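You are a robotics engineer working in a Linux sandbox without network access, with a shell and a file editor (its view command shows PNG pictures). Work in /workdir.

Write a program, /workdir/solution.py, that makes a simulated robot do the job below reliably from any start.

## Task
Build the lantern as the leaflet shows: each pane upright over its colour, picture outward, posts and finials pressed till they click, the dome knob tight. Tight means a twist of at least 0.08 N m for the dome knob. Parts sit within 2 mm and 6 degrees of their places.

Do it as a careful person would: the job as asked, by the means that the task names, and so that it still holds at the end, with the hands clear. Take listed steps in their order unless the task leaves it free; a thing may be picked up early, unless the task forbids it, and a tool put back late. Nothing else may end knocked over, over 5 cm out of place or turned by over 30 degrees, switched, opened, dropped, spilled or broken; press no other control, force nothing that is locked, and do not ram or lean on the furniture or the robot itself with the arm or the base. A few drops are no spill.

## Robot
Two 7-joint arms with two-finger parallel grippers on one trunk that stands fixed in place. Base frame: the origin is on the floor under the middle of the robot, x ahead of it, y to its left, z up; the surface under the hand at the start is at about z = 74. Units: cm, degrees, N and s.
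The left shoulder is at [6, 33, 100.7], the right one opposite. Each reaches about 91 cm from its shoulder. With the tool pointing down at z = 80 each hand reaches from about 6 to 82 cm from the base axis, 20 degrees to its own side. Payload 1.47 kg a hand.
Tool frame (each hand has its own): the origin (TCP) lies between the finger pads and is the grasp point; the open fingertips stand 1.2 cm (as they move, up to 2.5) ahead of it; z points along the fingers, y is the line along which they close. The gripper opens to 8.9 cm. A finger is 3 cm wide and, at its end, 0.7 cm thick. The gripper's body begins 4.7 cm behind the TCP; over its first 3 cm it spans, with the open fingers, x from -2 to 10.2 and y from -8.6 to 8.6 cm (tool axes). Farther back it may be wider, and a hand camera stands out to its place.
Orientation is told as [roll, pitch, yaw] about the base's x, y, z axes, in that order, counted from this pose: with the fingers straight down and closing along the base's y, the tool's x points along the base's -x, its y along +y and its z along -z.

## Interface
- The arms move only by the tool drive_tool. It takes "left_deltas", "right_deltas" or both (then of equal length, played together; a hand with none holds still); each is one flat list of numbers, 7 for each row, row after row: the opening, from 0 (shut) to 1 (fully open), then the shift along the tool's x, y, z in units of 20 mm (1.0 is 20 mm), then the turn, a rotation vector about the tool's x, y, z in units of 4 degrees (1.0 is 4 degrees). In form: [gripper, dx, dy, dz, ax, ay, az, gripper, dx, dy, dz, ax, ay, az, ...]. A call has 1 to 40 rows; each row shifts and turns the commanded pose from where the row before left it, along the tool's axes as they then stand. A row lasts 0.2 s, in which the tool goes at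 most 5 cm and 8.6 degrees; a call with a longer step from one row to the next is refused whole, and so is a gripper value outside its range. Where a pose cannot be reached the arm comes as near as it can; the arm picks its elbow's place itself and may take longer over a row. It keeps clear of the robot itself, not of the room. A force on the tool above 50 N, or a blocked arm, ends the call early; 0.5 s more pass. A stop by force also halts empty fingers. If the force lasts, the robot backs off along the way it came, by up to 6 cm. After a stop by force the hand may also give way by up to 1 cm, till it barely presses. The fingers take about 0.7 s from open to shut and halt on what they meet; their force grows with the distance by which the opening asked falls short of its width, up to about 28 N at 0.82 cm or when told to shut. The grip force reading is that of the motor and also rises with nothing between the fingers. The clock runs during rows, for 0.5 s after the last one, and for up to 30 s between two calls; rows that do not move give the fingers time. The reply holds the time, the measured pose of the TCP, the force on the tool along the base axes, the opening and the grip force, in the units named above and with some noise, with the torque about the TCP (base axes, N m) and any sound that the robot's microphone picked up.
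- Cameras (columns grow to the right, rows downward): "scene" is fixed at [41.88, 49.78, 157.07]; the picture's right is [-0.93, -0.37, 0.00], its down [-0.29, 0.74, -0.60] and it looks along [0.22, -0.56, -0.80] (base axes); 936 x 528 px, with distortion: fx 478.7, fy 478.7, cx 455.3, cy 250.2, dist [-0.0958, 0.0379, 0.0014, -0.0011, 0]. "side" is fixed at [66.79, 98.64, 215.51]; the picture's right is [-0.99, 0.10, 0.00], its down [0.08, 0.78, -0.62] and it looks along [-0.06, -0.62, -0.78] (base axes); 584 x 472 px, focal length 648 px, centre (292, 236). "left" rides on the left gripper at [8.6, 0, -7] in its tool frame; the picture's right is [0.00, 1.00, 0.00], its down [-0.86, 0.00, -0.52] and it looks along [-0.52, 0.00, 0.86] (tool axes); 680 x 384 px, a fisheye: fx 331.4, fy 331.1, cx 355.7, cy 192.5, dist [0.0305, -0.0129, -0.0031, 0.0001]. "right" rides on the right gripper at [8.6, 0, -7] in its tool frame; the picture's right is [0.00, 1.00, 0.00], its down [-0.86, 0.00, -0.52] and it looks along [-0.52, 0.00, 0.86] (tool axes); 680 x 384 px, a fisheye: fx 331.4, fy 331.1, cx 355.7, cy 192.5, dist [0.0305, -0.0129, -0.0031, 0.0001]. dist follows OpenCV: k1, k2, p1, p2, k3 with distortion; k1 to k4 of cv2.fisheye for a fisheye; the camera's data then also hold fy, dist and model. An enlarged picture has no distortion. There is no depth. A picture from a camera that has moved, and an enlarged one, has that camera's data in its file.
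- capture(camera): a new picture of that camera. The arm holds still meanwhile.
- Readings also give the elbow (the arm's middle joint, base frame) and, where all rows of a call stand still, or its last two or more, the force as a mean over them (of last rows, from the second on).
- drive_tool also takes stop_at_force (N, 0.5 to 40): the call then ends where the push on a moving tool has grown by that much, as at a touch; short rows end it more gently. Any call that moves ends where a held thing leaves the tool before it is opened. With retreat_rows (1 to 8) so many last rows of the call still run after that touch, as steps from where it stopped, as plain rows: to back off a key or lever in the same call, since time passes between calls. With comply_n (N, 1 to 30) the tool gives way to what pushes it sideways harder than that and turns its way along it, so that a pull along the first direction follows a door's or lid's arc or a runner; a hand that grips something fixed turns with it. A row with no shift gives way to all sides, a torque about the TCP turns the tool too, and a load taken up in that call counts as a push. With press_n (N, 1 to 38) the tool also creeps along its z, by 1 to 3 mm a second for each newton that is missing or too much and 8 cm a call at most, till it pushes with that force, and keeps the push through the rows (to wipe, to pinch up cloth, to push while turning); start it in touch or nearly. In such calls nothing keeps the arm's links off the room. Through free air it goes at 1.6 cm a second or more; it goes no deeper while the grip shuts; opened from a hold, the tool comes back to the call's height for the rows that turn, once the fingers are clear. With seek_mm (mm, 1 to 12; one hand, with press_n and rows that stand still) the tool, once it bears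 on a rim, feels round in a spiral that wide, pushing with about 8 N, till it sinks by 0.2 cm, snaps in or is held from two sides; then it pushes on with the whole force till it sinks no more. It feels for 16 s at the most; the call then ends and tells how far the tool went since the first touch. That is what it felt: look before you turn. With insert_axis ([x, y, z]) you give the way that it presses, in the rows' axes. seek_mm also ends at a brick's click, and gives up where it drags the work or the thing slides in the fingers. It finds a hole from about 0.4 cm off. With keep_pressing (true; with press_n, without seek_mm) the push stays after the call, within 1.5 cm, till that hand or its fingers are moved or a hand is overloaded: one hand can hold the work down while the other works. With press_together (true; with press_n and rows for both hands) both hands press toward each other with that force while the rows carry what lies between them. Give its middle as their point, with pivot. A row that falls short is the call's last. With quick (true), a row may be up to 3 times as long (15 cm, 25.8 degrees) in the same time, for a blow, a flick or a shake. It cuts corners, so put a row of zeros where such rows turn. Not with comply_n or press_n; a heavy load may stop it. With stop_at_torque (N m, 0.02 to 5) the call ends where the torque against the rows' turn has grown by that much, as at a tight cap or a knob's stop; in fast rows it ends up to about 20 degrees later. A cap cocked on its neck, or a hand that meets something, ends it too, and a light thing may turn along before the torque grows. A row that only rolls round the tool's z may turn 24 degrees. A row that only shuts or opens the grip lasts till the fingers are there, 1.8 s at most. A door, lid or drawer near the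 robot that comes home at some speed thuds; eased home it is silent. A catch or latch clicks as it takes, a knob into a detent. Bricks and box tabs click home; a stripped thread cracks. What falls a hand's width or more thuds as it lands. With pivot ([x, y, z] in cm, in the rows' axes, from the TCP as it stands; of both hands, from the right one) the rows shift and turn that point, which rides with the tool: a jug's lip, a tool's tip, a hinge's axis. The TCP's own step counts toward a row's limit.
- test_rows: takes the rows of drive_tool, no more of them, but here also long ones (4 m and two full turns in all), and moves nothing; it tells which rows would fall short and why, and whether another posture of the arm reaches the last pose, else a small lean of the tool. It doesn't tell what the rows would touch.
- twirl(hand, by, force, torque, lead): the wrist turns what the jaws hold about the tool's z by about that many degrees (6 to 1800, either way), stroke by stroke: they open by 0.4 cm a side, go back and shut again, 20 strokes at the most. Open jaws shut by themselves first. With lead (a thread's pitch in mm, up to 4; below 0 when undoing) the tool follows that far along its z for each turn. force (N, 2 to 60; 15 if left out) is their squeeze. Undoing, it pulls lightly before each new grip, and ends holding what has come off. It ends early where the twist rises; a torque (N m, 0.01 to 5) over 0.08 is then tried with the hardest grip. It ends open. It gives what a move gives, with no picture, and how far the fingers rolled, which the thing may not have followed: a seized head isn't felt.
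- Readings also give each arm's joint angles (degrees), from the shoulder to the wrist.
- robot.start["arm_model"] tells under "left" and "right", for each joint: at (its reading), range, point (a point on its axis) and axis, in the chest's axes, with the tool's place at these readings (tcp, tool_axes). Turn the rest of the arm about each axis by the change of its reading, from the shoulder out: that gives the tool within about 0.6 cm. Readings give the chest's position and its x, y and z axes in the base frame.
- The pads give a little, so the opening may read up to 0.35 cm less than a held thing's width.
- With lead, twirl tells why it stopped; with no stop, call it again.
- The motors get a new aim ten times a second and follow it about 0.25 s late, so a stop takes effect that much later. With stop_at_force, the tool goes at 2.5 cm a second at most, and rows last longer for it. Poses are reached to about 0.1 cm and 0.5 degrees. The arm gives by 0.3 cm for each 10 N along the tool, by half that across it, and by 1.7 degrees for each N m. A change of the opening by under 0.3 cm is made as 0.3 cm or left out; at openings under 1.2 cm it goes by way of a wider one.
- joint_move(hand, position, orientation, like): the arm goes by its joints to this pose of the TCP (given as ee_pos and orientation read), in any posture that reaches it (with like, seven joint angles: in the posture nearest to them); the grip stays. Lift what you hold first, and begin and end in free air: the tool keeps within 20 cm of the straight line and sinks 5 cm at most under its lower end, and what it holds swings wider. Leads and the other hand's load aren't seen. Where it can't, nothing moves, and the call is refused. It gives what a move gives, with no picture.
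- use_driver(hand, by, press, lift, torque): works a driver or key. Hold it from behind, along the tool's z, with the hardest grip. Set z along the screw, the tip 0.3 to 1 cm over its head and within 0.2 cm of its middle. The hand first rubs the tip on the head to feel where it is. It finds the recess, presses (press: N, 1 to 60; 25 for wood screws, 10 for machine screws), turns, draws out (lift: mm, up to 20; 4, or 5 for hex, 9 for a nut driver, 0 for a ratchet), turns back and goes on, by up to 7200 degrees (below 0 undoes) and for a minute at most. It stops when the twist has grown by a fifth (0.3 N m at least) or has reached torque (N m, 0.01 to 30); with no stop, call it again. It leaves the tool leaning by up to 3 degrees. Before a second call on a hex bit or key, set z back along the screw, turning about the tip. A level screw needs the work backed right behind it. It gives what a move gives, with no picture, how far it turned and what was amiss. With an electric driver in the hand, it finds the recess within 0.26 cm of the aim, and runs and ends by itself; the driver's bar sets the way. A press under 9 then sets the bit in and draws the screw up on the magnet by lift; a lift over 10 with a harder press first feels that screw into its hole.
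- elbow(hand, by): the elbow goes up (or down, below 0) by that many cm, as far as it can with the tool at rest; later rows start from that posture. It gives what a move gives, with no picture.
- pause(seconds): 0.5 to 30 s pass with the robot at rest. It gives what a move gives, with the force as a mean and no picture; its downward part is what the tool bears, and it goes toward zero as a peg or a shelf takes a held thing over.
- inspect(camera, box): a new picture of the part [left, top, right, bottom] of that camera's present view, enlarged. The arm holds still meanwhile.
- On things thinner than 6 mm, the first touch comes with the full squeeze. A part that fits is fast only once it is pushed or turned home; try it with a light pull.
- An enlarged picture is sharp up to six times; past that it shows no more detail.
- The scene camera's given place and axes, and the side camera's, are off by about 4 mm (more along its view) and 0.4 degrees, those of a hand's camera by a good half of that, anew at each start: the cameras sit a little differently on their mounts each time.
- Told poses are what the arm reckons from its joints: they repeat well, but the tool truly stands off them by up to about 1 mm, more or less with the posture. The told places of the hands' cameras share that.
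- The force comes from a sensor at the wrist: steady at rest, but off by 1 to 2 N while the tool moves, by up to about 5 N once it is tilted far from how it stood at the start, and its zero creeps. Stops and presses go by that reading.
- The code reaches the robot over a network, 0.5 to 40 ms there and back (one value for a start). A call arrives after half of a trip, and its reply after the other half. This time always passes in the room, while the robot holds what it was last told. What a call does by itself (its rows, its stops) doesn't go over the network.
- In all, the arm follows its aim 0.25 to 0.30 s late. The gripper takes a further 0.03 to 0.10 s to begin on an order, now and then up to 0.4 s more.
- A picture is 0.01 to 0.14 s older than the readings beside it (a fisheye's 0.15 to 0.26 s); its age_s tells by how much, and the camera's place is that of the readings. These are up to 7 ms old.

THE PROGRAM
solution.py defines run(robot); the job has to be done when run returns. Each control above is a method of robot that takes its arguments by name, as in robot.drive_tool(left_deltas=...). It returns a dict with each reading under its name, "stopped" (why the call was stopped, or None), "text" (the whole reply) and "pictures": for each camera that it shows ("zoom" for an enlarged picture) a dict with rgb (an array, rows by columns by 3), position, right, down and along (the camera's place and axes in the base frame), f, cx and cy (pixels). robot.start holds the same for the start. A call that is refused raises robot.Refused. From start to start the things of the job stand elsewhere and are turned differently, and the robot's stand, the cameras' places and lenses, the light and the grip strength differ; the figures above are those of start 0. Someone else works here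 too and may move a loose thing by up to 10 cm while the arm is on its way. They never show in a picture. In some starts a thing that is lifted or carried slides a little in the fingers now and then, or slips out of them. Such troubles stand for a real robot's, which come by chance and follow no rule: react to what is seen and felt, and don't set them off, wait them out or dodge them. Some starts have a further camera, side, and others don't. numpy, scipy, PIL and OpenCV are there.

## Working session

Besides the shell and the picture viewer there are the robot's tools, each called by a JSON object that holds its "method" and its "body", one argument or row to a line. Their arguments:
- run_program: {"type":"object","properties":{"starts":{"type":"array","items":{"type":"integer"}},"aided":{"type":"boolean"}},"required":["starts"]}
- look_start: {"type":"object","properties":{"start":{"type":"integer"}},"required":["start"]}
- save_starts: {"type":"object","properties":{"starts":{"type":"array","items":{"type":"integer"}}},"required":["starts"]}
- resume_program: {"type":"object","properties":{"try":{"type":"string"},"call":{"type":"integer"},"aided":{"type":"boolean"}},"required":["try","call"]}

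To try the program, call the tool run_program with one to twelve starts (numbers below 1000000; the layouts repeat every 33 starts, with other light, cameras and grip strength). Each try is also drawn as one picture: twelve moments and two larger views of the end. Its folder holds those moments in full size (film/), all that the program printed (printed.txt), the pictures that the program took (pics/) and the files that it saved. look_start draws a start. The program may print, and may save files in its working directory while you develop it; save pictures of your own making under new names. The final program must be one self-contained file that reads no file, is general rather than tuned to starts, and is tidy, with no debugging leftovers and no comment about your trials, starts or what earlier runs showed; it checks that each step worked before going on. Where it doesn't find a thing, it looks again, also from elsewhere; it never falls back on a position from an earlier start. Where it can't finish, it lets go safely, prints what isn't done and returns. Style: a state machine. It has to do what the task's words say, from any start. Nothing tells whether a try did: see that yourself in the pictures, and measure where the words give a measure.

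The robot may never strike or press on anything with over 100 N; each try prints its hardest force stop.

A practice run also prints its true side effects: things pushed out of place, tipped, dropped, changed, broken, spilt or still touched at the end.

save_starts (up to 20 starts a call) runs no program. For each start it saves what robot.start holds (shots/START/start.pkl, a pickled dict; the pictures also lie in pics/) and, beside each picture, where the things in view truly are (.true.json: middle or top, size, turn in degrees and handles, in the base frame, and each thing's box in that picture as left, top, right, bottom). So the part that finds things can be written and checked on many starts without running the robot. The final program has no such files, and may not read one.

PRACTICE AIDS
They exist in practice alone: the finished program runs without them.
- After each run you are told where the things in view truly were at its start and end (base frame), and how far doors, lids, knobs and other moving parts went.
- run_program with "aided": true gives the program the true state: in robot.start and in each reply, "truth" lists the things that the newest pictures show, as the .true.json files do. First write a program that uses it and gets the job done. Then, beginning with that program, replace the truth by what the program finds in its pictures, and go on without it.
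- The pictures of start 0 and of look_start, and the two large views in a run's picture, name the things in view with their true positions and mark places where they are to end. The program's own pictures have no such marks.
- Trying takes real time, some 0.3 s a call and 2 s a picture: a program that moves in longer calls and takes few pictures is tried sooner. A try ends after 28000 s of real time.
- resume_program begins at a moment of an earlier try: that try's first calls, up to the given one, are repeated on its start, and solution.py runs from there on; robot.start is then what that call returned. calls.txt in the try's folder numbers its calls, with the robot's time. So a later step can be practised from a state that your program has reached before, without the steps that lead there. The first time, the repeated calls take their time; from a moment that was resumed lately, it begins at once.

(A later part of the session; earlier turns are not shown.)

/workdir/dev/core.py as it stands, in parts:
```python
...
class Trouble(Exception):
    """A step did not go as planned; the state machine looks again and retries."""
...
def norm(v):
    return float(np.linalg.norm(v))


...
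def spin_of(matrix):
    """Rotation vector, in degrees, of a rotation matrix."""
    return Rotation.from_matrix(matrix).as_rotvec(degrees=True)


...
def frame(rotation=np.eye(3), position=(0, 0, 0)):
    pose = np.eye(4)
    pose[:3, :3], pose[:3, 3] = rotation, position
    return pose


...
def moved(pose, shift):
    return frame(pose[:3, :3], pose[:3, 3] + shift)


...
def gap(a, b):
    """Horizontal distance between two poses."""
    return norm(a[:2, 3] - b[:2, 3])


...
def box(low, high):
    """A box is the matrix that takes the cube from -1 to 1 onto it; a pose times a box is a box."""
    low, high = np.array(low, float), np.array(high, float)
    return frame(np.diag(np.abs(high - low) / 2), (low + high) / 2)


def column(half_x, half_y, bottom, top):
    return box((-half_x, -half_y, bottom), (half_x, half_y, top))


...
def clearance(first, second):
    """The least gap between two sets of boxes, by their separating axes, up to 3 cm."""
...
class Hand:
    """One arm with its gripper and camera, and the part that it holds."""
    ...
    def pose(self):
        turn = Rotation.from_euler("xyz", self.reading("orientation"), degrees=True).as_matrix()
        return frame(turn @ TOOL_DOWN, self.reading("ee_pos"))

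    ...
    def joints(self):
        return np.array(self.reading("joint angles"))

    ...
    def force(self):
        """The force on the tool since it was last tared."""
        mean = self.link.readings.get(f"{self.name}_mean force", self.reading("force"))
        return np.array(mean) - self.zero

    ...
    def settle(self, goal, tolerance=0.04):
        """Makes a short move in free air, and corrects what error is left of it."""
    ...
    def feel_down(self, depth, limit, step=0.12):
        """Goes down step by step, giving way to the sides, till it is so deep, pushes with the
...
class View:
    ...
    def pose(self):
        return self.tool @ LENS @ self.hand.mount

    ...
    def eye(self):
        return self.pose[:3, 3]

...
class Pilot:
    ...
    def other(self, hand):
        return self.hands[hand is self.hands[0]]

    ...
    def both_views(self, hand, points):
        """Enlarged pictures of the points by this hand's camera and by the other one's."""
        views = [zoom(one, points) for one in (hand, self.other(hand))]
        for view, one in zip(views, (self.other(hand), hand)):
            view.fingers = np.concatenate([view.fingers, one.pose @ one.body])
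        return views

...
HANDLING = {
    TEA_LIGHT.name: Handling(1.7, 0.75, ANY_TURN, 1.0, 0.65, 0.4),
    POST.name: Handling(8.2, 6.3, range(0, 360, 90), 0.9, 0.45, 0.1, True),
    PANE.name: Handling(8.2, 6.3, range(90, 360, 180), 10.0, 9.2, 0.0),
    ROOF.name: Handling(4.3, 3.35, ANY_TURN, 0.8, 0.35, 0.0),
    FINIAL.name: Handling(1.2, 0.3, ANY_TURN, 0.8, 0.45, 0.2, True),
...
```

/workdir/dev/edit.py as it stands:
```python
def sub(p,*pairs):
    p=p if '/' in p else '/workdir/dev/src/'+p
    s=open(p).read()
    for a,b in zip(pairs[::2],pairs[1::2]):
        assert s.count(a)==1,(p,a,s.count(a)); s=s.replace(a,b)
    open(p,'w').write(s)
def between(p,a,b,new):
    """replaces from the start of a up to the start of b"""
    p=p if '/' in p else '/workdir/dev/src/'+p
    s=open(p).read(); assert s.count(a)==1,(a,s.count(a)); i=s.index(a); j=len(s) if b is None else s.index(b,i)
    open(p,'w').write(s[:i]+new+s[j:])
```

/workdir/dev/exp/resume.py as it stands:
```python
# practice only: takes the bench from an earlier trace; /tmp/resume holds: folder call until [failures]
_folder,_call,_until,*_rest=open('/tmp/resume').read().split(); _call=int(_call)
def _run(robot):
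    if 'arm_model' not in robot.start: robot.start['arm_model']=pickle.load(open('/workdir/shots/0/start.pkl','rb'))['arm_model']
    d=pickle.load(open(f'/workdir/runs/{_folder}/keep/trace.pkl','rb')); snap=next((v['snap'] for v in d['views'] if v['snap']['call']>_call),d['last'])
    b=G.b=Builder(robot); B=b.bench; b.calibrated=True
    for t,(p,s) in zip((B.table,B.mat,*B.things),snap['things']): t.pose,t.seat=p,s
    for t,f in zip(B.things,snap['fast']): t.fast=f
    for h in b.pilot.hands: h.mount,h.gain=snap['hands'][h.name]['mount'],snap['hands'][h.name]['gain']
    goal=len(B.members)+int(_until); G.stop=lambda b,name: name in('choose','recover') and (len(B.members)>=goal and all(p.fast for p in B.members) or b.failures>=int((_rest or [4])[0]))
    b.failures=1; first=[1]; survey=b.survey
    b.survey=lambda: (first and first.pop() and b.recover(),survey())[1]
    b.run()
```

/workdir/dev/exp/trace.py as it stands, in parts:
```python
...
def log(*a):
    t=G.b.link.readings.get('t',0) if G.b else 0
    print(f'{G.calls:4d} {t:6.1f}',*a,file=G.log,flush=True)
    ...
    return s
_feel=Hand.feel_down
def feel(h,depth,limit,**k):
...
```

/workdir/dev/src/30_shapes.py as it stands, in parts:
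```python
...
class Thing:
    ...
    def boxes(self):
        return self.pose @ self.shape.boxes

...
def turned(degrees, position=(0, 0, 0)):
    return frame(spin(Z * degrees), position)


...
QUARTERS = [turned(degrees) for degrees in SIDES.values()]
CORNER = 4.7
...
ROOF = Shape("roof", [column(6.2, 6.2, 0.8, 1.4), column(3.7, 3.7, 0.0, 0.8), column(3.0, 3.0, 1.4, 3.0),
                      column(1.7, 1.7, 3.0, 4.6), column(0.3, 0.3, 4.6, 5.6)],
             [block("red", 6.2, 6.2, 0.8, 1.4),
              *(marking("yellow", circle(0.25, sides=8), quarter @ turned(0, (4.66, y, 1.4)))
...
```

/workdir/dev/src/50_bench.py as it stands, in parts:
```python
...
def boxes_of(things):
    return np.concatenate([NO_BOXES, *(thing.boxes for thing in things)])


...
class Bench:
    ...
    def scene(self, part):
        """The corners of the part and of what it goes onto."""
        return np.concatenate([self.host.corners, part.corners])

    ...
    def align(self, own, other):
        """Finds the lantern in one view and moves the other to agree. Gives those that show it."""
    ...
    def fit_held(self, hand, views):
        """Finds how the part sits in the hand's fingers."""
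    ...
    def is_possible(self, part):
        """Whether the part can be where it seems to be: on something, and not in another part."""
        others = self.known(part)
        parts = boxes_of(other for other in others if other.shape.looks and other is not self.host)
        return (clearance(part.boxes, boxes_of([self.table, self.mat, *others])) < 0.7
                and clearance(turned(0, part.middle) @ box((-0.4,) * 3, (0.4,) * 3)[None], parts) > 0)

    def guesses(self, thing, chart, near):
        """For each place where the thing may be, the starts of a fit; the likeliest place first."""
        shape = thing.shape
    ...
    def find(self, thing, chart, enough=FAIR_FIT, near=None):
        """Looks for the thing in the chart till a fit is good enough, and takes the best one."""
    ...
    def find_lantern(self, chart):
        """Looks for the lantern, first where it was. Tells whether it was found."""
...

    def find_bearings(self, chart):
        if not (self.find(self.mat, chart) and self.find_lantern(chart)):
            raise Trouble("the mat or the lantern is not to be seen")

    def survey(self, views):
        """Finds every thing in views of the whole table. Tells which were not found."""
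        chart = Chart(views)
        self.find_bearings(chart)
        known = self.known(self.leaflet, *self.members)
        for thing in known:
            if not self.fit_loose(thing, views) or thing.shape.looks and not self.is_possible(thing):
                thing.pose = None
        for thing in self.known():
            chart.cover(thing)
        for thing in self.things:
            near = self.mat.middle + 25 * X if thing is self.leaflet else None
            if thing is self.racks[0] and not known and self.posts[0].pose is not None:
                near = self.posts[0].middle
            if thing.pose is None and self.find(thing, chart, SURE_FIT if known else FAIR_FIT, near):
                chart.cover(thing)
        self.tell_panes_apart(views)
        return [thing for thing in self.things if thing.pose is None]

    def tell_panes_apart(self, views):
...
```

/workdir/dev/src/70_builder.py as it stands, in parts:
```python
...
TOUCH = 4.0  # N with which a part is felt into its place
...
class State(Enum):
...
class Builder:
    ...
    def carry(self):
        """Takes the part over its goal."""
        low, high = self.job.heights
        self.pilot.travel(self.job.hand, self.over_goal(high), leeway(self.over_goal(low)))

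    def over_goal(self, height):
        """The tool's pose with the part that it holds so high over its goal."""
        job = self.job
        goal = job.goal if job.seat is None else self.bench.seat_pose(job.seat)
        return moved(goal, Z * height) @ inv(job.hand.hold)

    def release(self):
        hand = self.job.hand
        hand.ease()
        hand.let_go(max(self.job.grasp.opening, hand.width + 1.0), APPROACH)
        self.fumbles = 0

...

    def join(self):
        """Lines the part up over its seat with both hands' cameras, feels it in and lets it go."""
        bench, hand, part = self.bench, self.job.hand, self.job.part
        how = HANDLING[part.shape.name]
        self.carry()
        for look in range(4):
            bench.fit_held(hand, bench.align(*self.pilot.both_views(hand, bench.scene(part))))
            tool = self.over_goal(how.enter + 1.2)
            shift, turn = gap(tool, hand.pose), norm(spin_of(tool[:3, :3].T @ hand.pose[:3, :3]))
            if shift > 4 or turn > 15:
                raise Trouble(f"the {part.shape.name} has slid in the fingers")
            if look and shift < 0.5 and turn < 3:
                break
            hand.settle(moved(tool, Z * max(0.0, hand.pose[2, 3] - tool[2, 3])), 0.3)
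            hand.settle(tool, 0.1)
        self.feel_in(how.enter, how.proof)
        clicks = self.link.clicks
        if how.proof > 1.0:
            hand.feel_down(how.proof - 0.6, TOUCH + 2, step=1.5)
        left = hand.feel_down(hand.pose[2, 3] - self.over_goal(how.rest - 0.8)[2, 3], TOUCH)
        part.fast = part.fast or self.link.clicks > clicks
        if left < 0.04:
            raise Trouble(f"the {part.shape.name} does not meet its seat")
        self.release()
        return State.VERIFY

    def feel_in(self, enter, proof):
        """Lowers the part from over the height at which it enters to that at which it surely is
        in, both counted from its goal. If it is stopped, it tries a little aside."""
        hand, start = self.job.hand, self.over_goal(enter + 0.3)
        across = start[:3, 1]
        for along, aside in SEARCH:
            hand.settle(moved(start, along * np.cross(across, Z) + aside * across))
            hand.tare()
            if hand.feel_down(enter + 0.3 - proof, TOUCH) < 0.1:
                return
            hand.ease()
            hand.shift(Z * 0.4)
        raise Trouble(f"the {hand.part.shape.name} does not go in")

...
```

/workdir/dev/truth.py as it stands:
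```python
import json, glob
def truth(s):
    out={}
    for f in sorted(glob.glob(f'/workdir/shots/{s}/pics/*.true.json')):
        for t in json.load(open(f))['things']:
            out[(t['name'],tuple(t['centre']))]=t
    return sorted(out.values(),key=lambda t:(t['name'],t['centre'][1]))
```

View /workdir/view/a.png

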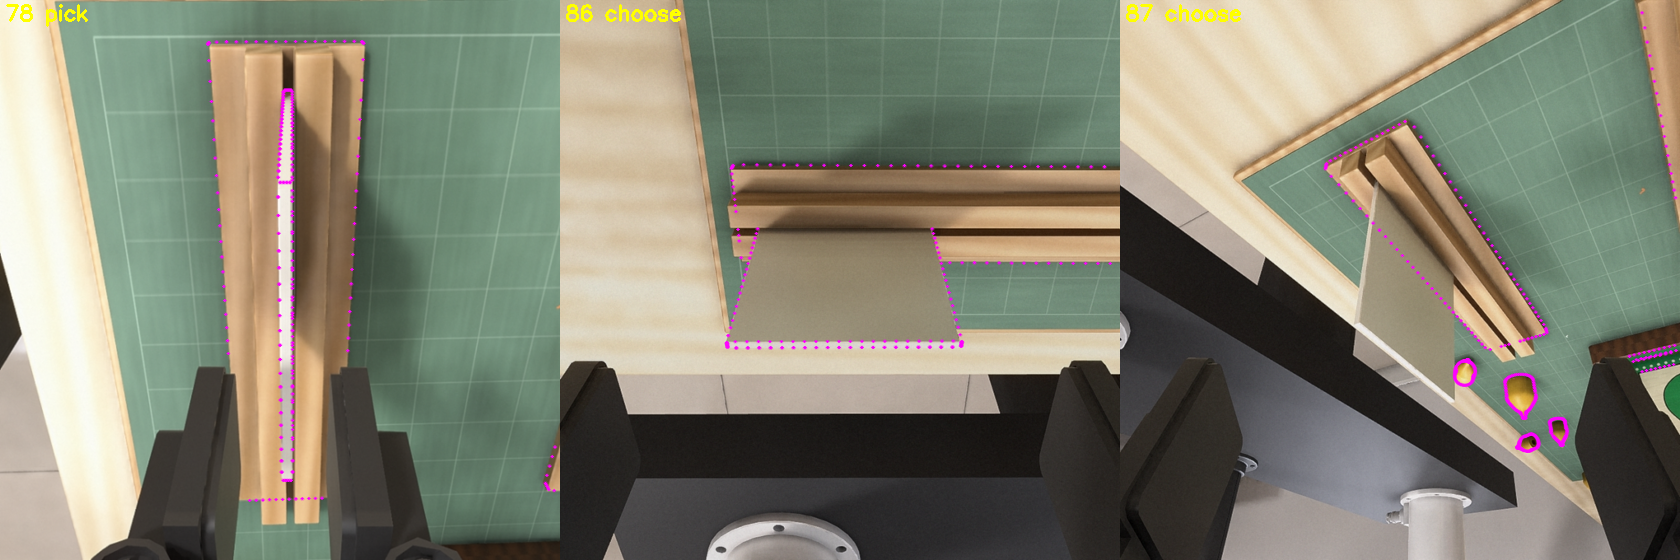

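```bash
cd /workdir; cat dev/edit.py; cp -r dev/src dev/src_028; python3 - <<'E'
import sys; sys.path.insert(0,'dev')
from edit import *
sub('30_shapes.py','''column(1.7, 1.7, 3.0, 4.6), column(0.3, 0.3, 4.6, 5.6)],
''','''column(1.7, 1.7, 3.0, 4.6), column(0.3, 0.3, 4.6, 5.6),
                      *(quarter @ turned(0, (CORNER, CORNER, 0)) @ column(0.25, 0.25, 1.4, 2.2)
                        for quarter in QUARTERS)],
''')
sub('50_bench.py','''        others = self.known(part)
        parts = boxes_of(other for other in others if other.shape.looks and other is not self.host)
        return (clearance(part.boxes, boxes_of([self.table, self.mat, *others])) < 0.7
                and clearance(turned(0, part.middle) @ box((-0.4,) * 3, (0.4,) * 3)[None], parts) > 0)
''','''        others = self.known(part)
        solids = [other for other in others if other.shape.looks or other is self.base]
        bodies = np.array([other.boxes[0] for other in solids])
        core = part.boxes[:1] @ frame(0.7 * np.eye(3))
        return (clearance(part.boxes, boxes_of([self.table, self.mat, *others])) < 0.7
                and clearance(core, bodies) > (-1.0 if part is self.tea_light else 0.0))
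''','''    def find_bearings(self, chart):
        if not (self.find(self.mat, chart) and self.find_lantern(chart)):
            raise Trouble("the mat or the lantern is not to be seen")
''','''    def find_bearings(self, chart):
        """Looks for the mat and the lantern. Tells whether both were seen, not just remembered."""
        seen = self.find(self.mat, chart) and self.find_lantern(chart)
        if self.base.pose is None:
            raise Trouble("the mat or the base is not to be seen")
        return seen
''','''        self.find_bearings(chart)
        known =''','''        unseen = [] if self.find_bearings(chart) else [self.host]
        known =''','''        return [thing for thing in self.things if thing.pose is None]
''','''        return unseen + [thing for thing in self.things if thing.pose is None]
''')
between('70_builder.py','    def join(self):','    def feel_in(','''    def join(self):
        """Lines the part up over its seat, feels it in and lets it go. One that clicks is home."""
        hand, part = self.job.hand, self.job.part
        how = HANDLING[part.shape.name]
        self.carry()
        clicks = self.link.clicks
        try:
            self.line_up(how.enter + 1.2)
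            self.feel_in(how.enter, how.proof)
            if how.proof > 1.0:
                hand.feel_down(how.proof - 0.6, TOUCH + 2, step=1.5)
            if hand.feel_down(hand.pose[2, 3] - self.over_goal(how.rest - 0.8)[2, 3], TOUCH) < 0.04:
                raise Trouble(f"the {part.shape.name} does not meet its seat")
        except Trouble:
            if self.link.clicks == clicks or not how.fastened:
                raise
        part.fast = part.fast or (self.link.clicks > clicks and part is not self.bench.knob)
        self.release()
        return State.VERIFY

    def line_up(self, height):
        """Brings the part to this height over its seat, by the cameras of both hands."""
        bench, hand, part = self.bench, self.job.hand, self.job.part
        clicks = self.link.clicks
        for look in range(4):
            bench.fit_held(hand, bench.align(*self.pilot.both_views(hand, bench.scene(part))))
            tool = self.over_goal(height)
            shift, turn = gap(tool, hand.pose), norm(spin_of(tool[:3, :3].T @ hand.pose[:3, :3]))
            if shift > 4 or turn > 15 or self.link.clicks > clicks:
                raise Trouble(f"the {part.shape.name} has slid in the fingers")
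            if look and shift < 0.5 and turn < 3:
                return
            hand.settle(moved(tool, Z * max(0.0, hand.pose[2, 3] - tool[2, 3])), 0.3)
            hand.settle(tool, 0.1)

''')
s=open('dev/exp/trace.py').read()
s=s.replace("_feel=Hand.feel_down","""_drive=Hand.drive
def drive(h,poses,*a,**k):
    r=_drive(h,poses,*a,**k)
    if len(poses) and not r and not k.get('press_n') and norm(h.pose[:3,3]-poses[-1][:3,3])>0.3 and norm(h.force)<6: log('   short',h.name,poses[-1][:3,3]-h.pose[:3,3],h.joints.round(0),h.force.round(1),h.link.readings['text'][:160].replace('\\n',' '))
    if k.get('press_n'): log('   pressed',h.pose[:3,3]-poses[0][:3,3],'of',poses[-1][:3,3]-poses[0][:3,3],h.force.round(1))
    return r
Hand.drive=drive
_feel=Hand.feel_down""")
open('dev/exp/trace.py','w').write(s)
E
echo "027_start409 388 1 5" > /tmp/resume; python3 dev/build.py dev/exp/trace.py dev/exp/resume.py; grep -n "DROP\|TROUBLE" runs/027_start4{04,05,11,10}/keep/log.txt
```

```text
def sub(p,*pairs):
    p=p if '/' in p else '/workdir/dev/src/'+p
    s=open(p).read()
    for a,b in zip(pairs[::2],pairs[1::2]):
        assert s.count(a)==1,(p,a,s.count(a)); s=s.replace(a,b)
    open(p,'w').write(s)
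def between(p,a,b,new):
    """replaces from the start of a up to the start of b"""
    p=p if '/' in p else '/workdir/dev/src/'+p
    s=open(p).read(); assert s.count(a)==1,(a,s.count(a)); i=s.index(a); j=len(s) if b is None else s.index(b,i)
    open(p,'w').write(s[:i]+new+s[j:])
runs/027_start404/keep/log.txt:189: 230  406.1 !! TROUBLE the post slipped out of the fingers
runs/027_start404/keep/log.txt:408: 482  784.3 DROP pane row 23/32 [ 4.8  3.2 20.5]
runs/027_start404/keep/log.txt:409: 483  785.6 !! TROUBLE the pane slipped out of the fingers
runs/027_start404/keep/log.txt:460: 513  836.0 !! TROUBLE the pane is not to be seen
runs/027_start404/keep/log.txt:513: 543  908.7 !! TROUBLE the pane is not to be seen or not to be gripped
runs/027_start404/keep/log.txt:566: 573  973.3 !! TROUBLE the pane is not to be seen or not to be gripped
runs/027_start404/keep/log.txt:619: 603 1038.7 !! TROUBLE the pane is not to be seen or not to be gripped
runs/027_start405/keep/log.txt:105: 107  209.0 DROP post row 23/42 [ 7.4 -1.9 12.4]
runs/027_start405/keep/log.txt:106: 108  210.3 !! TROUBLE the post slipped out of the fingers
runs/027_start405/keep/log.txt:179: 160  327.0 DROP post row 28/44 [-4.  -5.2 16.5]
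runs/027_start405/keep/log.txt:180: 161  328.4 !! TROUBLE the post slipped out of the fingers
runs/027_start405/keep/log.txt:254: 215  446.2 DROP post row 18/42 [ 9.2 -6.6 12.7]
runs/027_start405/keep/log.txt:255: 216  447.6 !! TROUBLE the post slipped out of the fingers
runs/027_start405/keep/log.txt:329: 271  565.0 DROP post row 14/19 [ 3.4  2.  12.6]
runs/027_start405/keep/log.txt:330: 272  566.4 !! TROUBLE the post slipped out of the fingers
runs/027_start405/keep/log.txt:555: 508  955.6 !! TROUBLE the post is not to be seen or not to be gripped
runs/027_start405/keep/log.txt:619: 542 1025.4 !! TROUBLE the post is not to be seen or not to be gripped
runs/027_start405/keep/log.txt:677: 579 1110.2 !! TROUBLE the post is not to be seen or not to be gripped
runs/027_start405/keep/log.txt:735: 615 1182.0 !! TROUBLE the post is not to be seen or not to be gripped
runs/027_start405/keep/log.txt:792: 651 1252.6 !! TROUBLE the post is not to be seen or not to be gripped
runs/027_start411/keep/log.txt:75:  76  163.1 !! TROUBLE the tea light slipped out of the fingers
runs/027_start411/keep/log.txt:197: 199  375.8 !! TROUBLE the finial is not where it was
runs/027_start411/keep/log.txt:444: 507  867.4 DROP pane row 17/20 [-0.   4.8 20.4]
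runs/027_start411/keep/log.txt:445: 508  868.7 !! TROUBLE the pane slipped out of the fingers
runs/027_start411/keep/log.txt:497: 540  935.0 !! TROUBLE the pane is not to be seen
runs/027_start411/keep/log.txt:551: 571 1009.4 !! TROUBLE the pane is not to be seen or not to be gripped
runs/027_start411/keep/log.txt:605: 602 1082.5 !! TROUBLE the pane is not to be seen or not to be gripped
runs/027_start411/keep/log.txt:659: 632 1147.7 !! TROUBLE the pane is not to be seen or not to be gripped
runs/027_start410/keep/log.txt:489: 647 1048.3 DROP finial row 28/31 [ 4.6  4.9 17.7]
runs/027_start410/keep/log.txt:490: 648 1049.9 !! TROUBLE the finial slipped out of the fingers
runs/027_start410/keep/log.txt:551: 695 1152.9 !! TROUBLE the fingers did not close well on the finial
runs/027_start410/keep/log.txt:612: 739 1249.9 !! TROUBLE the fingers did not close well on the finial
runs/027_start410/keep/log.txt:674: 783 1342.0 !! TROUBLE the fingers did not close well on the finial
runs/027_start410/keep/log.txt:734: 831 1439.7 !! TROUBLE the fingers did not close well on the finial
```

{"method": "resume_program", "body": {
  "try": "027_start409",
  "call": 388
}}

```text
start 409: the program ran to its end; ended at 1367 s after 344 calls; force stops 0; side effects: none; picture: runs/029_start409/film.png
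truly, at the start (base frame, cm): battery tea light middle [47.5, -15.3, 76.6], turned 77.0 degrees; blue pane middle [68.8, 12.3, 80.3], turned -90.0 degrees; green pane middle [52.8, 12.3, 80.3], turned -90.0 degrees; yellow pane middle [68.8, 22.7, 80.3], turned -90.0 degrees; red pane middle [52.8, 22.7, 80.3], turned -90.0 degrees; lantern roof middle [59.5, -35.5, 77.6], turned -88.0 degrees; grooved post middle [74.0, -17.7, 80.8], turned -90.0 degrees; grooved post middle [74.0, -22.9, 80.8], turned -90.0 degrees; grooved post middle [74.0, -28.1, 80.8], turned -90.0 degrees; grooved post middle [74.0, -33.3, 80.8], turned -90.0 degrees; corner finial middle [42.2, -22.6, 74.9], turned -4.0 degrees; corner finial middle [53.6, -1.0, 75.7], turned 79.0 degrees; corner finial middle [49.8, -39.2, 74.9], turned -94.0 degrees; corner finial middle [45.5, -2.8, 75.7], turned 28.0 degrees; dome knob middle [55.2, -19.5, 76.2], turned 109.0 degrees; front pane rack middle [53.0, 17.5, 75.9], turned -90.0 degrees
truly, at the end (base frame, cm): battery tea light middle [64.0, -4.0, 77.6], turned -162.0 degrees; blue pane middle [69.3, 12.4, 80.3], turned -90.0 degrees; green pane middle [62.2, 10.2, 74.9], turned 1.0 degrees; yellow pane middle [69.1, 22.7, 80.3], turned -90.0 degrees; red pane middle [52.8, 22.7, 80.3], turned -90.0 degrees; lantern roof middle [59.5, -35.5, 77.6], turned -88.0 degrees; grooved post middle [68.7, 0.8, 81.3], turned 180.0 degrees; grooved post middle [68.7, -8.6, 81.3], turned 0.0 degrees; grooved post middle [59.3, 0.8, 81.3], turned 0.0 degrees; grooved post middle [59.3, -8.6, 81.3], turned 0.0 degrees; corner finial middle [42.2, -22.6, 74.9], turned -4.0 degrees; corner finial middle [50.3, -6.9, 76.2], turned -135.0 degrees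; corner finial middle [49.8, -39.2, 74.9], turned -94.0 degrees; corner finial middle [45.5, -2.8, 75.7], turned 28.0 degrees; dome knob middle [55.2, -19.5, 76.2], turned 109.0 degrees; front pane rack middle [53.0, 17.5, 75.9], turned -90.0 degrees
drag: the pane does not get to where it can be built in
drag: the pane does not get to where it can be built in
drag: the pane does not get to where it can be built in
drag: the pane does not get to where it can be built in
[344 calls, 52 views, 886s real, t=1367]
```

```bash
cd /workdir; grep -v "test:\|view \|x7\|follow\|guess" runs/029_start409/keep/log.txt | cut -c1-170 | sed -n 12,90p
```

```text
  34  683.1    fly left True 3s [ 30.3  13.2 100.3] lean 8 cam 180 [  26.  -39.   14.  146.    4.   66. -144.] slack 33.4
  37  686.1    fly left True 3s [ 34.3  27.2 108.3] lean 8 cam 180 [  20.  -44.   -4.  136.   -5.   80. -163.] slack 29.0
  40  693.4    fly left True 6s [ 50.1  19.2 105.4] lean 36 cam -0 [-28. -37.  45. 141.  27.  34.  -0.] slack 31.6
  41  693.4    survey missing [] 7s
  41  693.4      mat [61.5, -4.0, 74.4] t0 h0 | base [64.1, -3.9, 75.7] t0 h0 | roof [59.6, -35.5, 75.9] t0 h2 | leafle [95.1, -11.0, 87.7] t0 h8 | post r [74.1, -25.5, 7
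  41  693.4 CHOOSE [81s]
  43  705.3    fly left True 11s [66.7 14.8 89.6] lean 0 cam 60 [-129.  -48.  126.   77.   39.   74.   56.] slack 7.5
  46  711.7    fly left True 5s [64.8  7.6 89.6] lean 0 cam -90 [-137.  -41.  150.   75.   20.   69.  -77.] slack 6.9
  47  711.7    found pane [64.67 11.47 76.19] tilt 90 heading 90 4.7s
  48  711.7    plan dragging pane True 5s
  48  711.7 DRAG [110s] pane left DRAG [63.9  3.6 76.2] cost 0.0 lean 90 w 0.0
  55  732.1    feel 3.50 left 2.76 z 79.23 force [-2.   0.7  5.5] aside [-0.01 -0.05] calls 5
  56  734.9    pressed [-0.66 -2.42 -0.19] of [-0.69 -2.58  0.  ] [-1.4  2.2  5. ]
  57  736.9 CHOOSE [131s]
  59  741.1    fly left True 3s [65.8 11.9 89.6] lean 0 cam 60 [-125.  -50.  123.   76.   42.   76.   58.] slack 7.4
  62  747.5    fly left True 5s [63.9  4.7 89.6] lean 0 cam -90 [-133.  -42.  148.   74.   22.   70.  -76.] slack 6.5
  63  747.5    found pane [63.84  8.76 76.05] tilt 90 heading 90 5.9s
  64  747.5    plan dragging pane True 5s
  64  747.5 DRAG [154s] pane left DRAG [63.9  6.8 76.1] cost 0.0 lean 90 w 0.0
  71  768.9    feel 3.50 left 2.77 z 79.06 force [-2.   0.5  5.4] aside [ 0.01 -0.01] calls 5
  72  771.6    pressed [-0.02  2.48  0.02] of [0.   2.67 0.  ] [-1.2 -1.7  4.4]
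  73  773.6 CHOOSE [175s]
  75  777.9    fly left True 3s [65.8 15.1 89.5] lean 0 cam 60 [-124.  -50.  120.   80.   43.   75.   54.] slack 8.5
  78  783.5    fly left True 4s [65.8  8.4 89.5] lean 0 cam -60 [-132.  -46.  140.   72.   29.   72.  -52.] slack 6.3
  79  783.5    found pane [63.79 11.56 76.06] tilt 90 heading 91 6.5s
  80  783.5    plan dragging pane True 6s
  80  783.5 DRAG [200s] pane left DRAG [63.8  3.6 76.1] cost 0.0 lean 90 w 0.0
  87  804.7    feel 3.50 left 2.65 z 79.04 force [-0.8  0.3  2.8] aside [0.03 0.  ] calls 5
  88  807.5    pressed [ 0.15 -2.37  0.02] of [ 0.   -2.67  0.  ] [-0.6  2.   5.2]
  89  809.5    short left [0.15 0.24 0.32] [-123.  -49.  130.   83.   39.   67.    2.] [0.1 0.1 0.3] t: 809.5 left_ee_pos: [63.72, 8.56, 84.74] left_orientation: [-0.1, 0
  89  809.5 CHOOSE [220s]
  91  813.5    fly left True 3s [65.7 11.9 89.5] lean 0 cam 60 [-124.  -51.  121.   76.   44.   76.   57.] slack 7.6
  94  819.7    fly left True 5s [63.8  4.7 89.5] lean 0 cam -90 [-131.  -43.  145.   74.   24.   70.  -76.] slack 6.6
  95  819.7    found pane [63.89  8.89 76.08] tilt 90 heading 89 6.3s
  96  819.7    plan dragging pane True 6s
  96  819.7 DRAG [246s] pane left DRAG [60.8  3.9 76.1] cost 0.0 lean 90 w 0.0
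 103  841.0    feel 3.50 left 2.66 z 79.04 force [-0.5  0.5  2.8] aside [ 0.03 -0.03] calls 5
 104  843.8    pressed [-2.52  0.04 -1.28] of [-2.67  0.    0.  ] [1.8 0.1 4.4]
 105  845.8    short left [ 0.15 -0.05  0.32] [-131.  -37.  149.   94.   22.   56. -140.] [-0.   0.3  0.4] t: 845.8 left_ee_pos: [60.78, 8.99, 83.44] left_orientation: [0
 105  845.8 CHOOSE [267s]
 107  848.4    fly left True 2s [57.6  7.  89.5] lean 0 cam -150 [-126.  -28.  147.   96.   18.   61. -135.] slack 13.0
 110  853.2    fly left True 4s [62.8  5.6 89.5] lean 0 cam -60 [-123.  -44.  134.   78.   32.   71.  -52.] slack 7.8
 111  853.2    found pane [62.97  8.85 75.23] tilt 90 heading 91 7.5s
 111  853.2    plan offering pane False 1s
 112  853.2    plan dragging pane True 8s
 112  853.2 DRAG [293s] pane left DRAG [61.5  6.5 75.2] cost 0.0 lean 90 w 0.0
 120  878.7    feel 3.50 left 2.46 z 77.96 force [-1.2  0.3  2.6] aside [ 0.03 -0.03] calls 6
 121  881.5    pressed [-1.23  2.12 -0.45] of [-1.33  2.31  0.  ] [ 1.1 -2.   3.9]
 122  883.5    short left [ 0.09 -0.17  0.38] [-132.  -37.  147.   95.   24.   55. -144.] [-0.  -0.   0.4] t: 883.5 left_ee_pos: [61.55, 11.49, 83.13] left_orientation: [
 122  883.5 CHOOSE [317s]
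 124  886.1    fly left True 2s [58.1  9.5 88.7] lean 0 cam -150 [-126.  -28.  144.   98.   18.   60. -138.] slack 13.7
 127  890.9    fly left True 4s [63.4  8.1 88.7] lean 0 cam -60 [-124.  -44.  133.   80.   33.   70.  -54.] slack 8.5
 128  890.9    found pane [62.19 10.14 74.91] tilt 90 heading 91 8.1s
 128  890.9    plan offering pane False 2s
 129  890.9    plan dragging pane True 8s
 129  890.9 DRAG [345s] pane left DRAG [60.8  7.8 74.9] cost 0.0 lean 90 w 0.0
 138  918.5    feel 3.50 left 2.34 z 77.52 force [-1.8  0.8  3.8] aside [ 0.04 -0.02] calls 7
 139  921.2    pressed [-1.24  2.12  0.  ] of [-1.33  2.31  0.  ] [ 1.2 -2.3  4.4]
 140  923.2    short left [ 0.08 -0.23  0.33] [-131.  -35.  146.   98.   24.   54. -145.] [0.  0.1 0.3] t: 923.2 left_ee_pos: [60.71, 12.84, 83.19] left_orientation: [-0.
 140  923.2 CHOOSE [370s]
 142  925.9    fly left True 2s [57.4 10.8 88.4] lean 0 cam -150 [-124.  -26.  143.  102.   18.   58. -139.] slack 15.0
 145  930.7    fly left True 4s [62.6  9.4 88.4] lean 0 cam -60 [-123.  -42.  132.   85.   33.   68.  -56.] slack 9.8
 146  930.7    found pane [62.22 10.14 74.91] tilt 90 heading 91 7.7s
 146  930.7    plan offering pane False 1s
 147  930.7    plan dragging pane True 7s
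 147  930.7 DRAG [395s] pane left DRAG [60.8  7.8 74.9] cost 0.0 lean 90 w 0.0
 156  958.8    feel 3.50 left 2.36 z 77.53 force [-1.2  0.4  3.8] aside [0.   0.01] calls 7
 157  961.5    pressed [-1.23  2.14 -0.01] of [-1.33  2.31  0.  ] [ 1.8 -1.9  4.3]
 158  963.5 CHOOSE [419s]
 160  966.2    fly left True 2s [60.7 16.6 88.4] lean 0 cam 90 [-109.  -53.  104.   96.   54.   75.   75.] slack 13.9
 164  975.6    fly left True 7s [57.4 10.8 88.4] lean 0 cam -150 [-123.  -27.  141.  102.   20.   58. -140.] slack 15.0
 165  975.6    found pane [62.18 10.12 74.91] tilt 90 heading 91 6.2s
 165  975.6    plan offering pane False 1s
 166  975.6    plan dragging pane True 7s
 166  975.6 DRAG [446s] pane left DRAG [61.5  8.1 74.9] cost 0.0 lean 90 w 0.0
 176 1005.4    feel 3.50 left 2.33 z 77.50 force [-1.3  0.1  5.4] aside [0. 0.] calls 7
 177 1008.2    pressed [-0.74  2.4   0.02] of [-0.69  2.58  0.  ] [ 0.3 -2.3  4.1]
 178 1010.1 CHOOSE [475s]
 180 1012.8    fly left True 2s [61.4 16.9 88.4] lean 0 cam 90 [-110.  -54.  104.   94.   54.   76.   75.] slack 13.3
```

View /workdir/runs/029_start409/film.png

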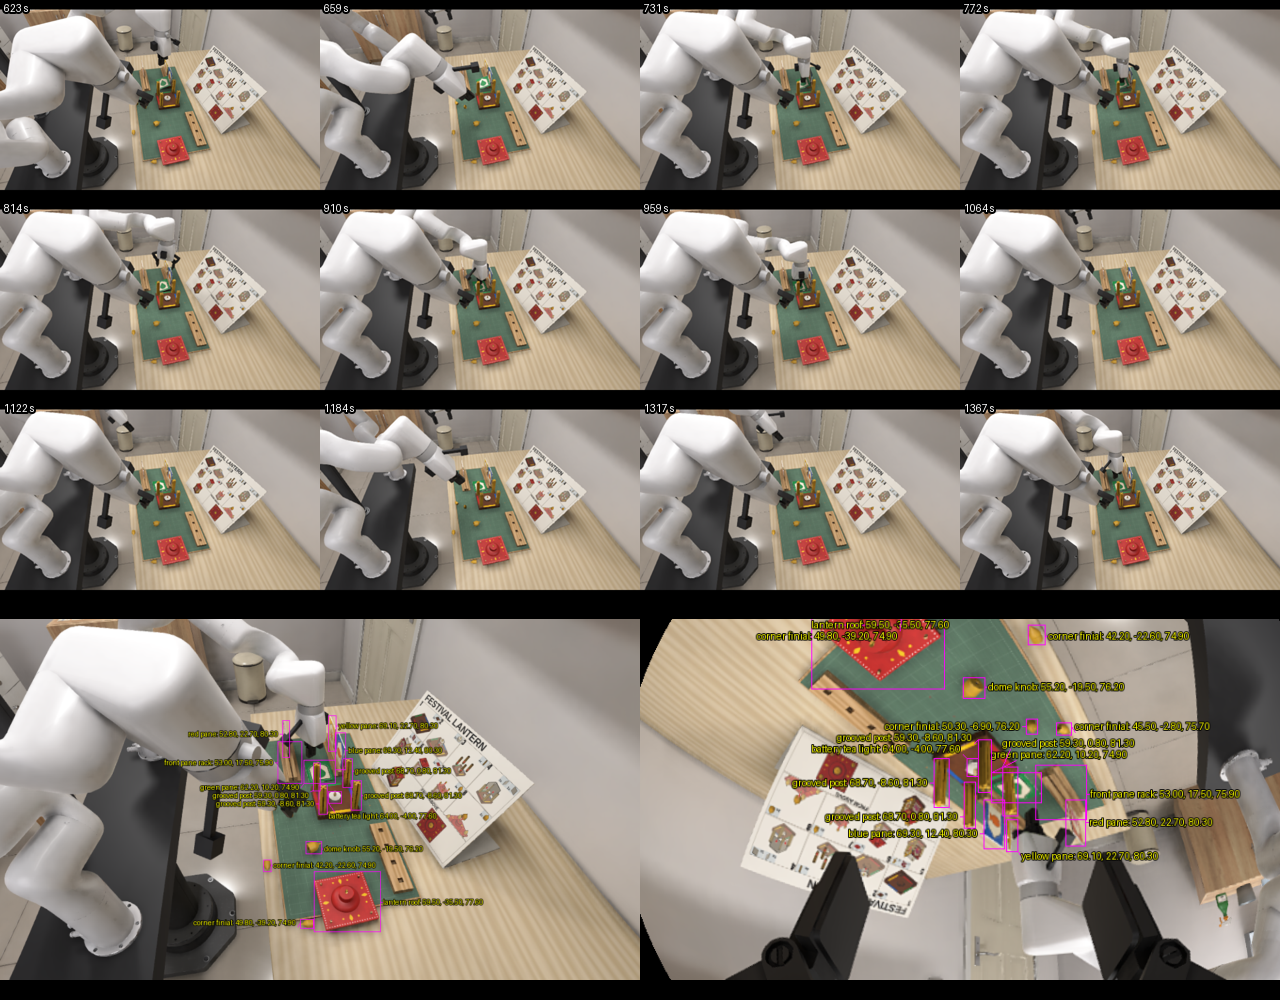

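```bash
cd /workdir; cat dev/droptest.py; cat /tmp/dt.sh /tmp/ds.sh; grep -n "^def \|^class " dev/phys.py dev/plantest.py
```

```text
"""offline: droptest.py PARTNAME first count : drop a part on its way, then plan its recovery"""
import sys,copy,os,warnings; warnings.simplefilter("ignore"); sys.path.insert(0,'/workdir/dev')
from plantest import *
from phys import drop
def world(B,part): return boxes_of([B.table,B.mat,*B.known(part)])
def scenario(name,seed):
    rng=np.random.default_rng(seed); n=int(rng.integers(33)); F,link,B,P,pl,b=setup(n)
    order=[p for s in B.steps for p in sorted(s,key=lambda p:norm(flat(p.middle)))]; cands=[p for p in order if p.shape.name==name]; part=cands[rng.integers(len(cands))]
    cache=f'/tmp/drops/{name}{seed}.pkl'; os.makedirs('/tmp/drops',exist_ok=True)
    if os.path.exists(cache):
        for t,(p,s) in zip(B.things,pickle.load(open(cache,'rb'))): t.pose,t.seat=p,s
        return n,F,B,P,pl,b,part
    for p in order[:order.index(part)]: p.seat=B.free_seats(p)[0][0]; p.pose=B.seat_pose(p.seat)
    if order.index(part)>0:
        for p in B.finials+[B.knob]:
            if p.seat is None and (pl.hemmed_in(p,p) or p is part and p.lies): p.pose=turned(0,sorted(B.free_spots(p),key=lambda s:s[0])[rng.integers(4)][1])
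    for k in range(4):
        j=pl.next_job(part,False)
        if j is None or j.aim is Aim.JOIN: break
        do(j,P,B,pl)
    if j is None: return None
    ways=[]; f=P.follow; P.follow=lambda h,w:(h.part and ways.append([x@h.hold for x in w]),f(h,w)); do(j,P,B,pl); P.follow=f; part.seat=None
    way=ways[-1]; k=min(len(way)-1,int(rng.uniform(0,1.25)*len(way))); v=(way[min(k+1,len(way)-1)]-way[k])[:3,3]*5
    part.pose=drop(part.shape,nudged(way[k],(0,0,0,*rng.normal(size=3)*2)),world(B,part),rng,v); B.tidy(part)
    pickle.dump([(t.pose,t.seat) for t in B.things],open(cache,'wb'))
    return scenario(name,seed)
def say(part,b):
    R=part.pose; return f'{(part.middle-b).round(1).tolist()} t{part.tilt:.0f} h{heading(R[:3,2]):.0f}'+(f' n{angle(R[:3,0],Z):.0f}' if part.shape is PANE else '')
def recover(B,P,pl,b,part,rng):
    out=[]; me=type('X',(),dict(bench=B,planner=pl,detours=collections.Counter())); fails=0
    for k in range(12):
        t1=time.time(); pl.doubt=0.5*fails; j=None
        for c in [P.holder.part] if P.holder else Builder.candidates(me):
            if c.shape is part.shape and c is not part and c in B.step: continue
            j=pl.next_job(c,False)
            if j: break
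            me.detours[c]+=c not in B.step
        dt=time.time()-t1
        if not j:
            out.append(f'NONE {dt:.0f}s'); fails+=1
            if fails>3 or dt>60: return out,False
            continue
        out.append(describe(j)+(f'{dt:.0f}s' if dt>4 else '')); do(j,P,B,pl); me.detours[j.part]+=1
        if j.seat is not None: return out,True
        if j.aim is not Aim.OFFER and (j.part.fallen or j.part.shape is POST or j.aim is Aim.DRAG):
            j.part.pose=drop(j.part.shape,j.part.pose,world(B,j.part),rng,spinup=0.1); B.tidy(j.part); out.append(say(j.part,b))
    return out+['LOOP'],False
if __name__=='__main__':
    name=sys.argv[1].replace('_',' '); good=0; seeds=range(int(sys.argv[2]),int(sys.argv[2])+int(sys.argv[3])) if ',' not in sys.argv[2] else [int(x) for x in sys.argv[2].split(',') if x]
    for seed in seeds:
        s=scenario(name,seed)
        if not s: print(seed,'no scenario'); continue
        n,F,B,P,pl,b,part=s; first=say(part,b)
        try: out,ok=recover(B,P,pl,b,part,np.random.default_rng(seed)) if part.middle[2]>70 else (['FLOOR'],False)
        except Trouble as e: out,ok=[f'TROUBLE {e}'],False
        good+=ok; print('ok ' if ok else 'BAD',name,seed,f'L{n}',b[:2].astype(int),f'm{len(B.members)-ok}',first,'|',' '.join(out),flush=True)
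    print(good,'of',len(seeds))
#!/bin/bash
# dt.sh NAME count
cd /workdir; export OMP_NUM_THREADS=1 OPENBLAS_NUM_THREADS=1; h=$(($2/2))
python3 dev/droptest.py $1 0 $h > /tmp/d_$1_1.txt 2>&1 & python3 dev/droptest.py $1 $h $h > /tmp/d_$1_2.txt 2>&1; wait
cat /tmp/d_$1_1.txt /tmp/d_$1_2.txt > /tmp/d_$1.txt
#!/bin/bash
echo $1 $(grep -c ^ok /tmp/d_$1.txt) of $(grep -c "^ok\|^BAD" /tmp/d_$1.txt); grep "${2:-BAD}" /tmp/d_$1.txt | sed 's/\[[0-9]*°[^]]*\]//g' | cut -c1-${3:-230}; grep -A8 Traceback /tmp/d_$1.txt
dev/phys.py:4:def cloud(shape):
dev/phys.py:14:def drop(shape,pose,boxes,rng,v=np.zeros(3),spinup=1.0,T=2.5):
dev/plantest.py:6:class Fake:
dev/plantest.py:35:def LEAF(n,b):
dev/plantest.py:39:def setup(n):
dev/plantest.py:55:def describe(job):
dev/plantest.py:59:def do(job,P,B,pl):
dev/plantest.py:78:def build(part,P,B,pl,out,b,every=False):
```

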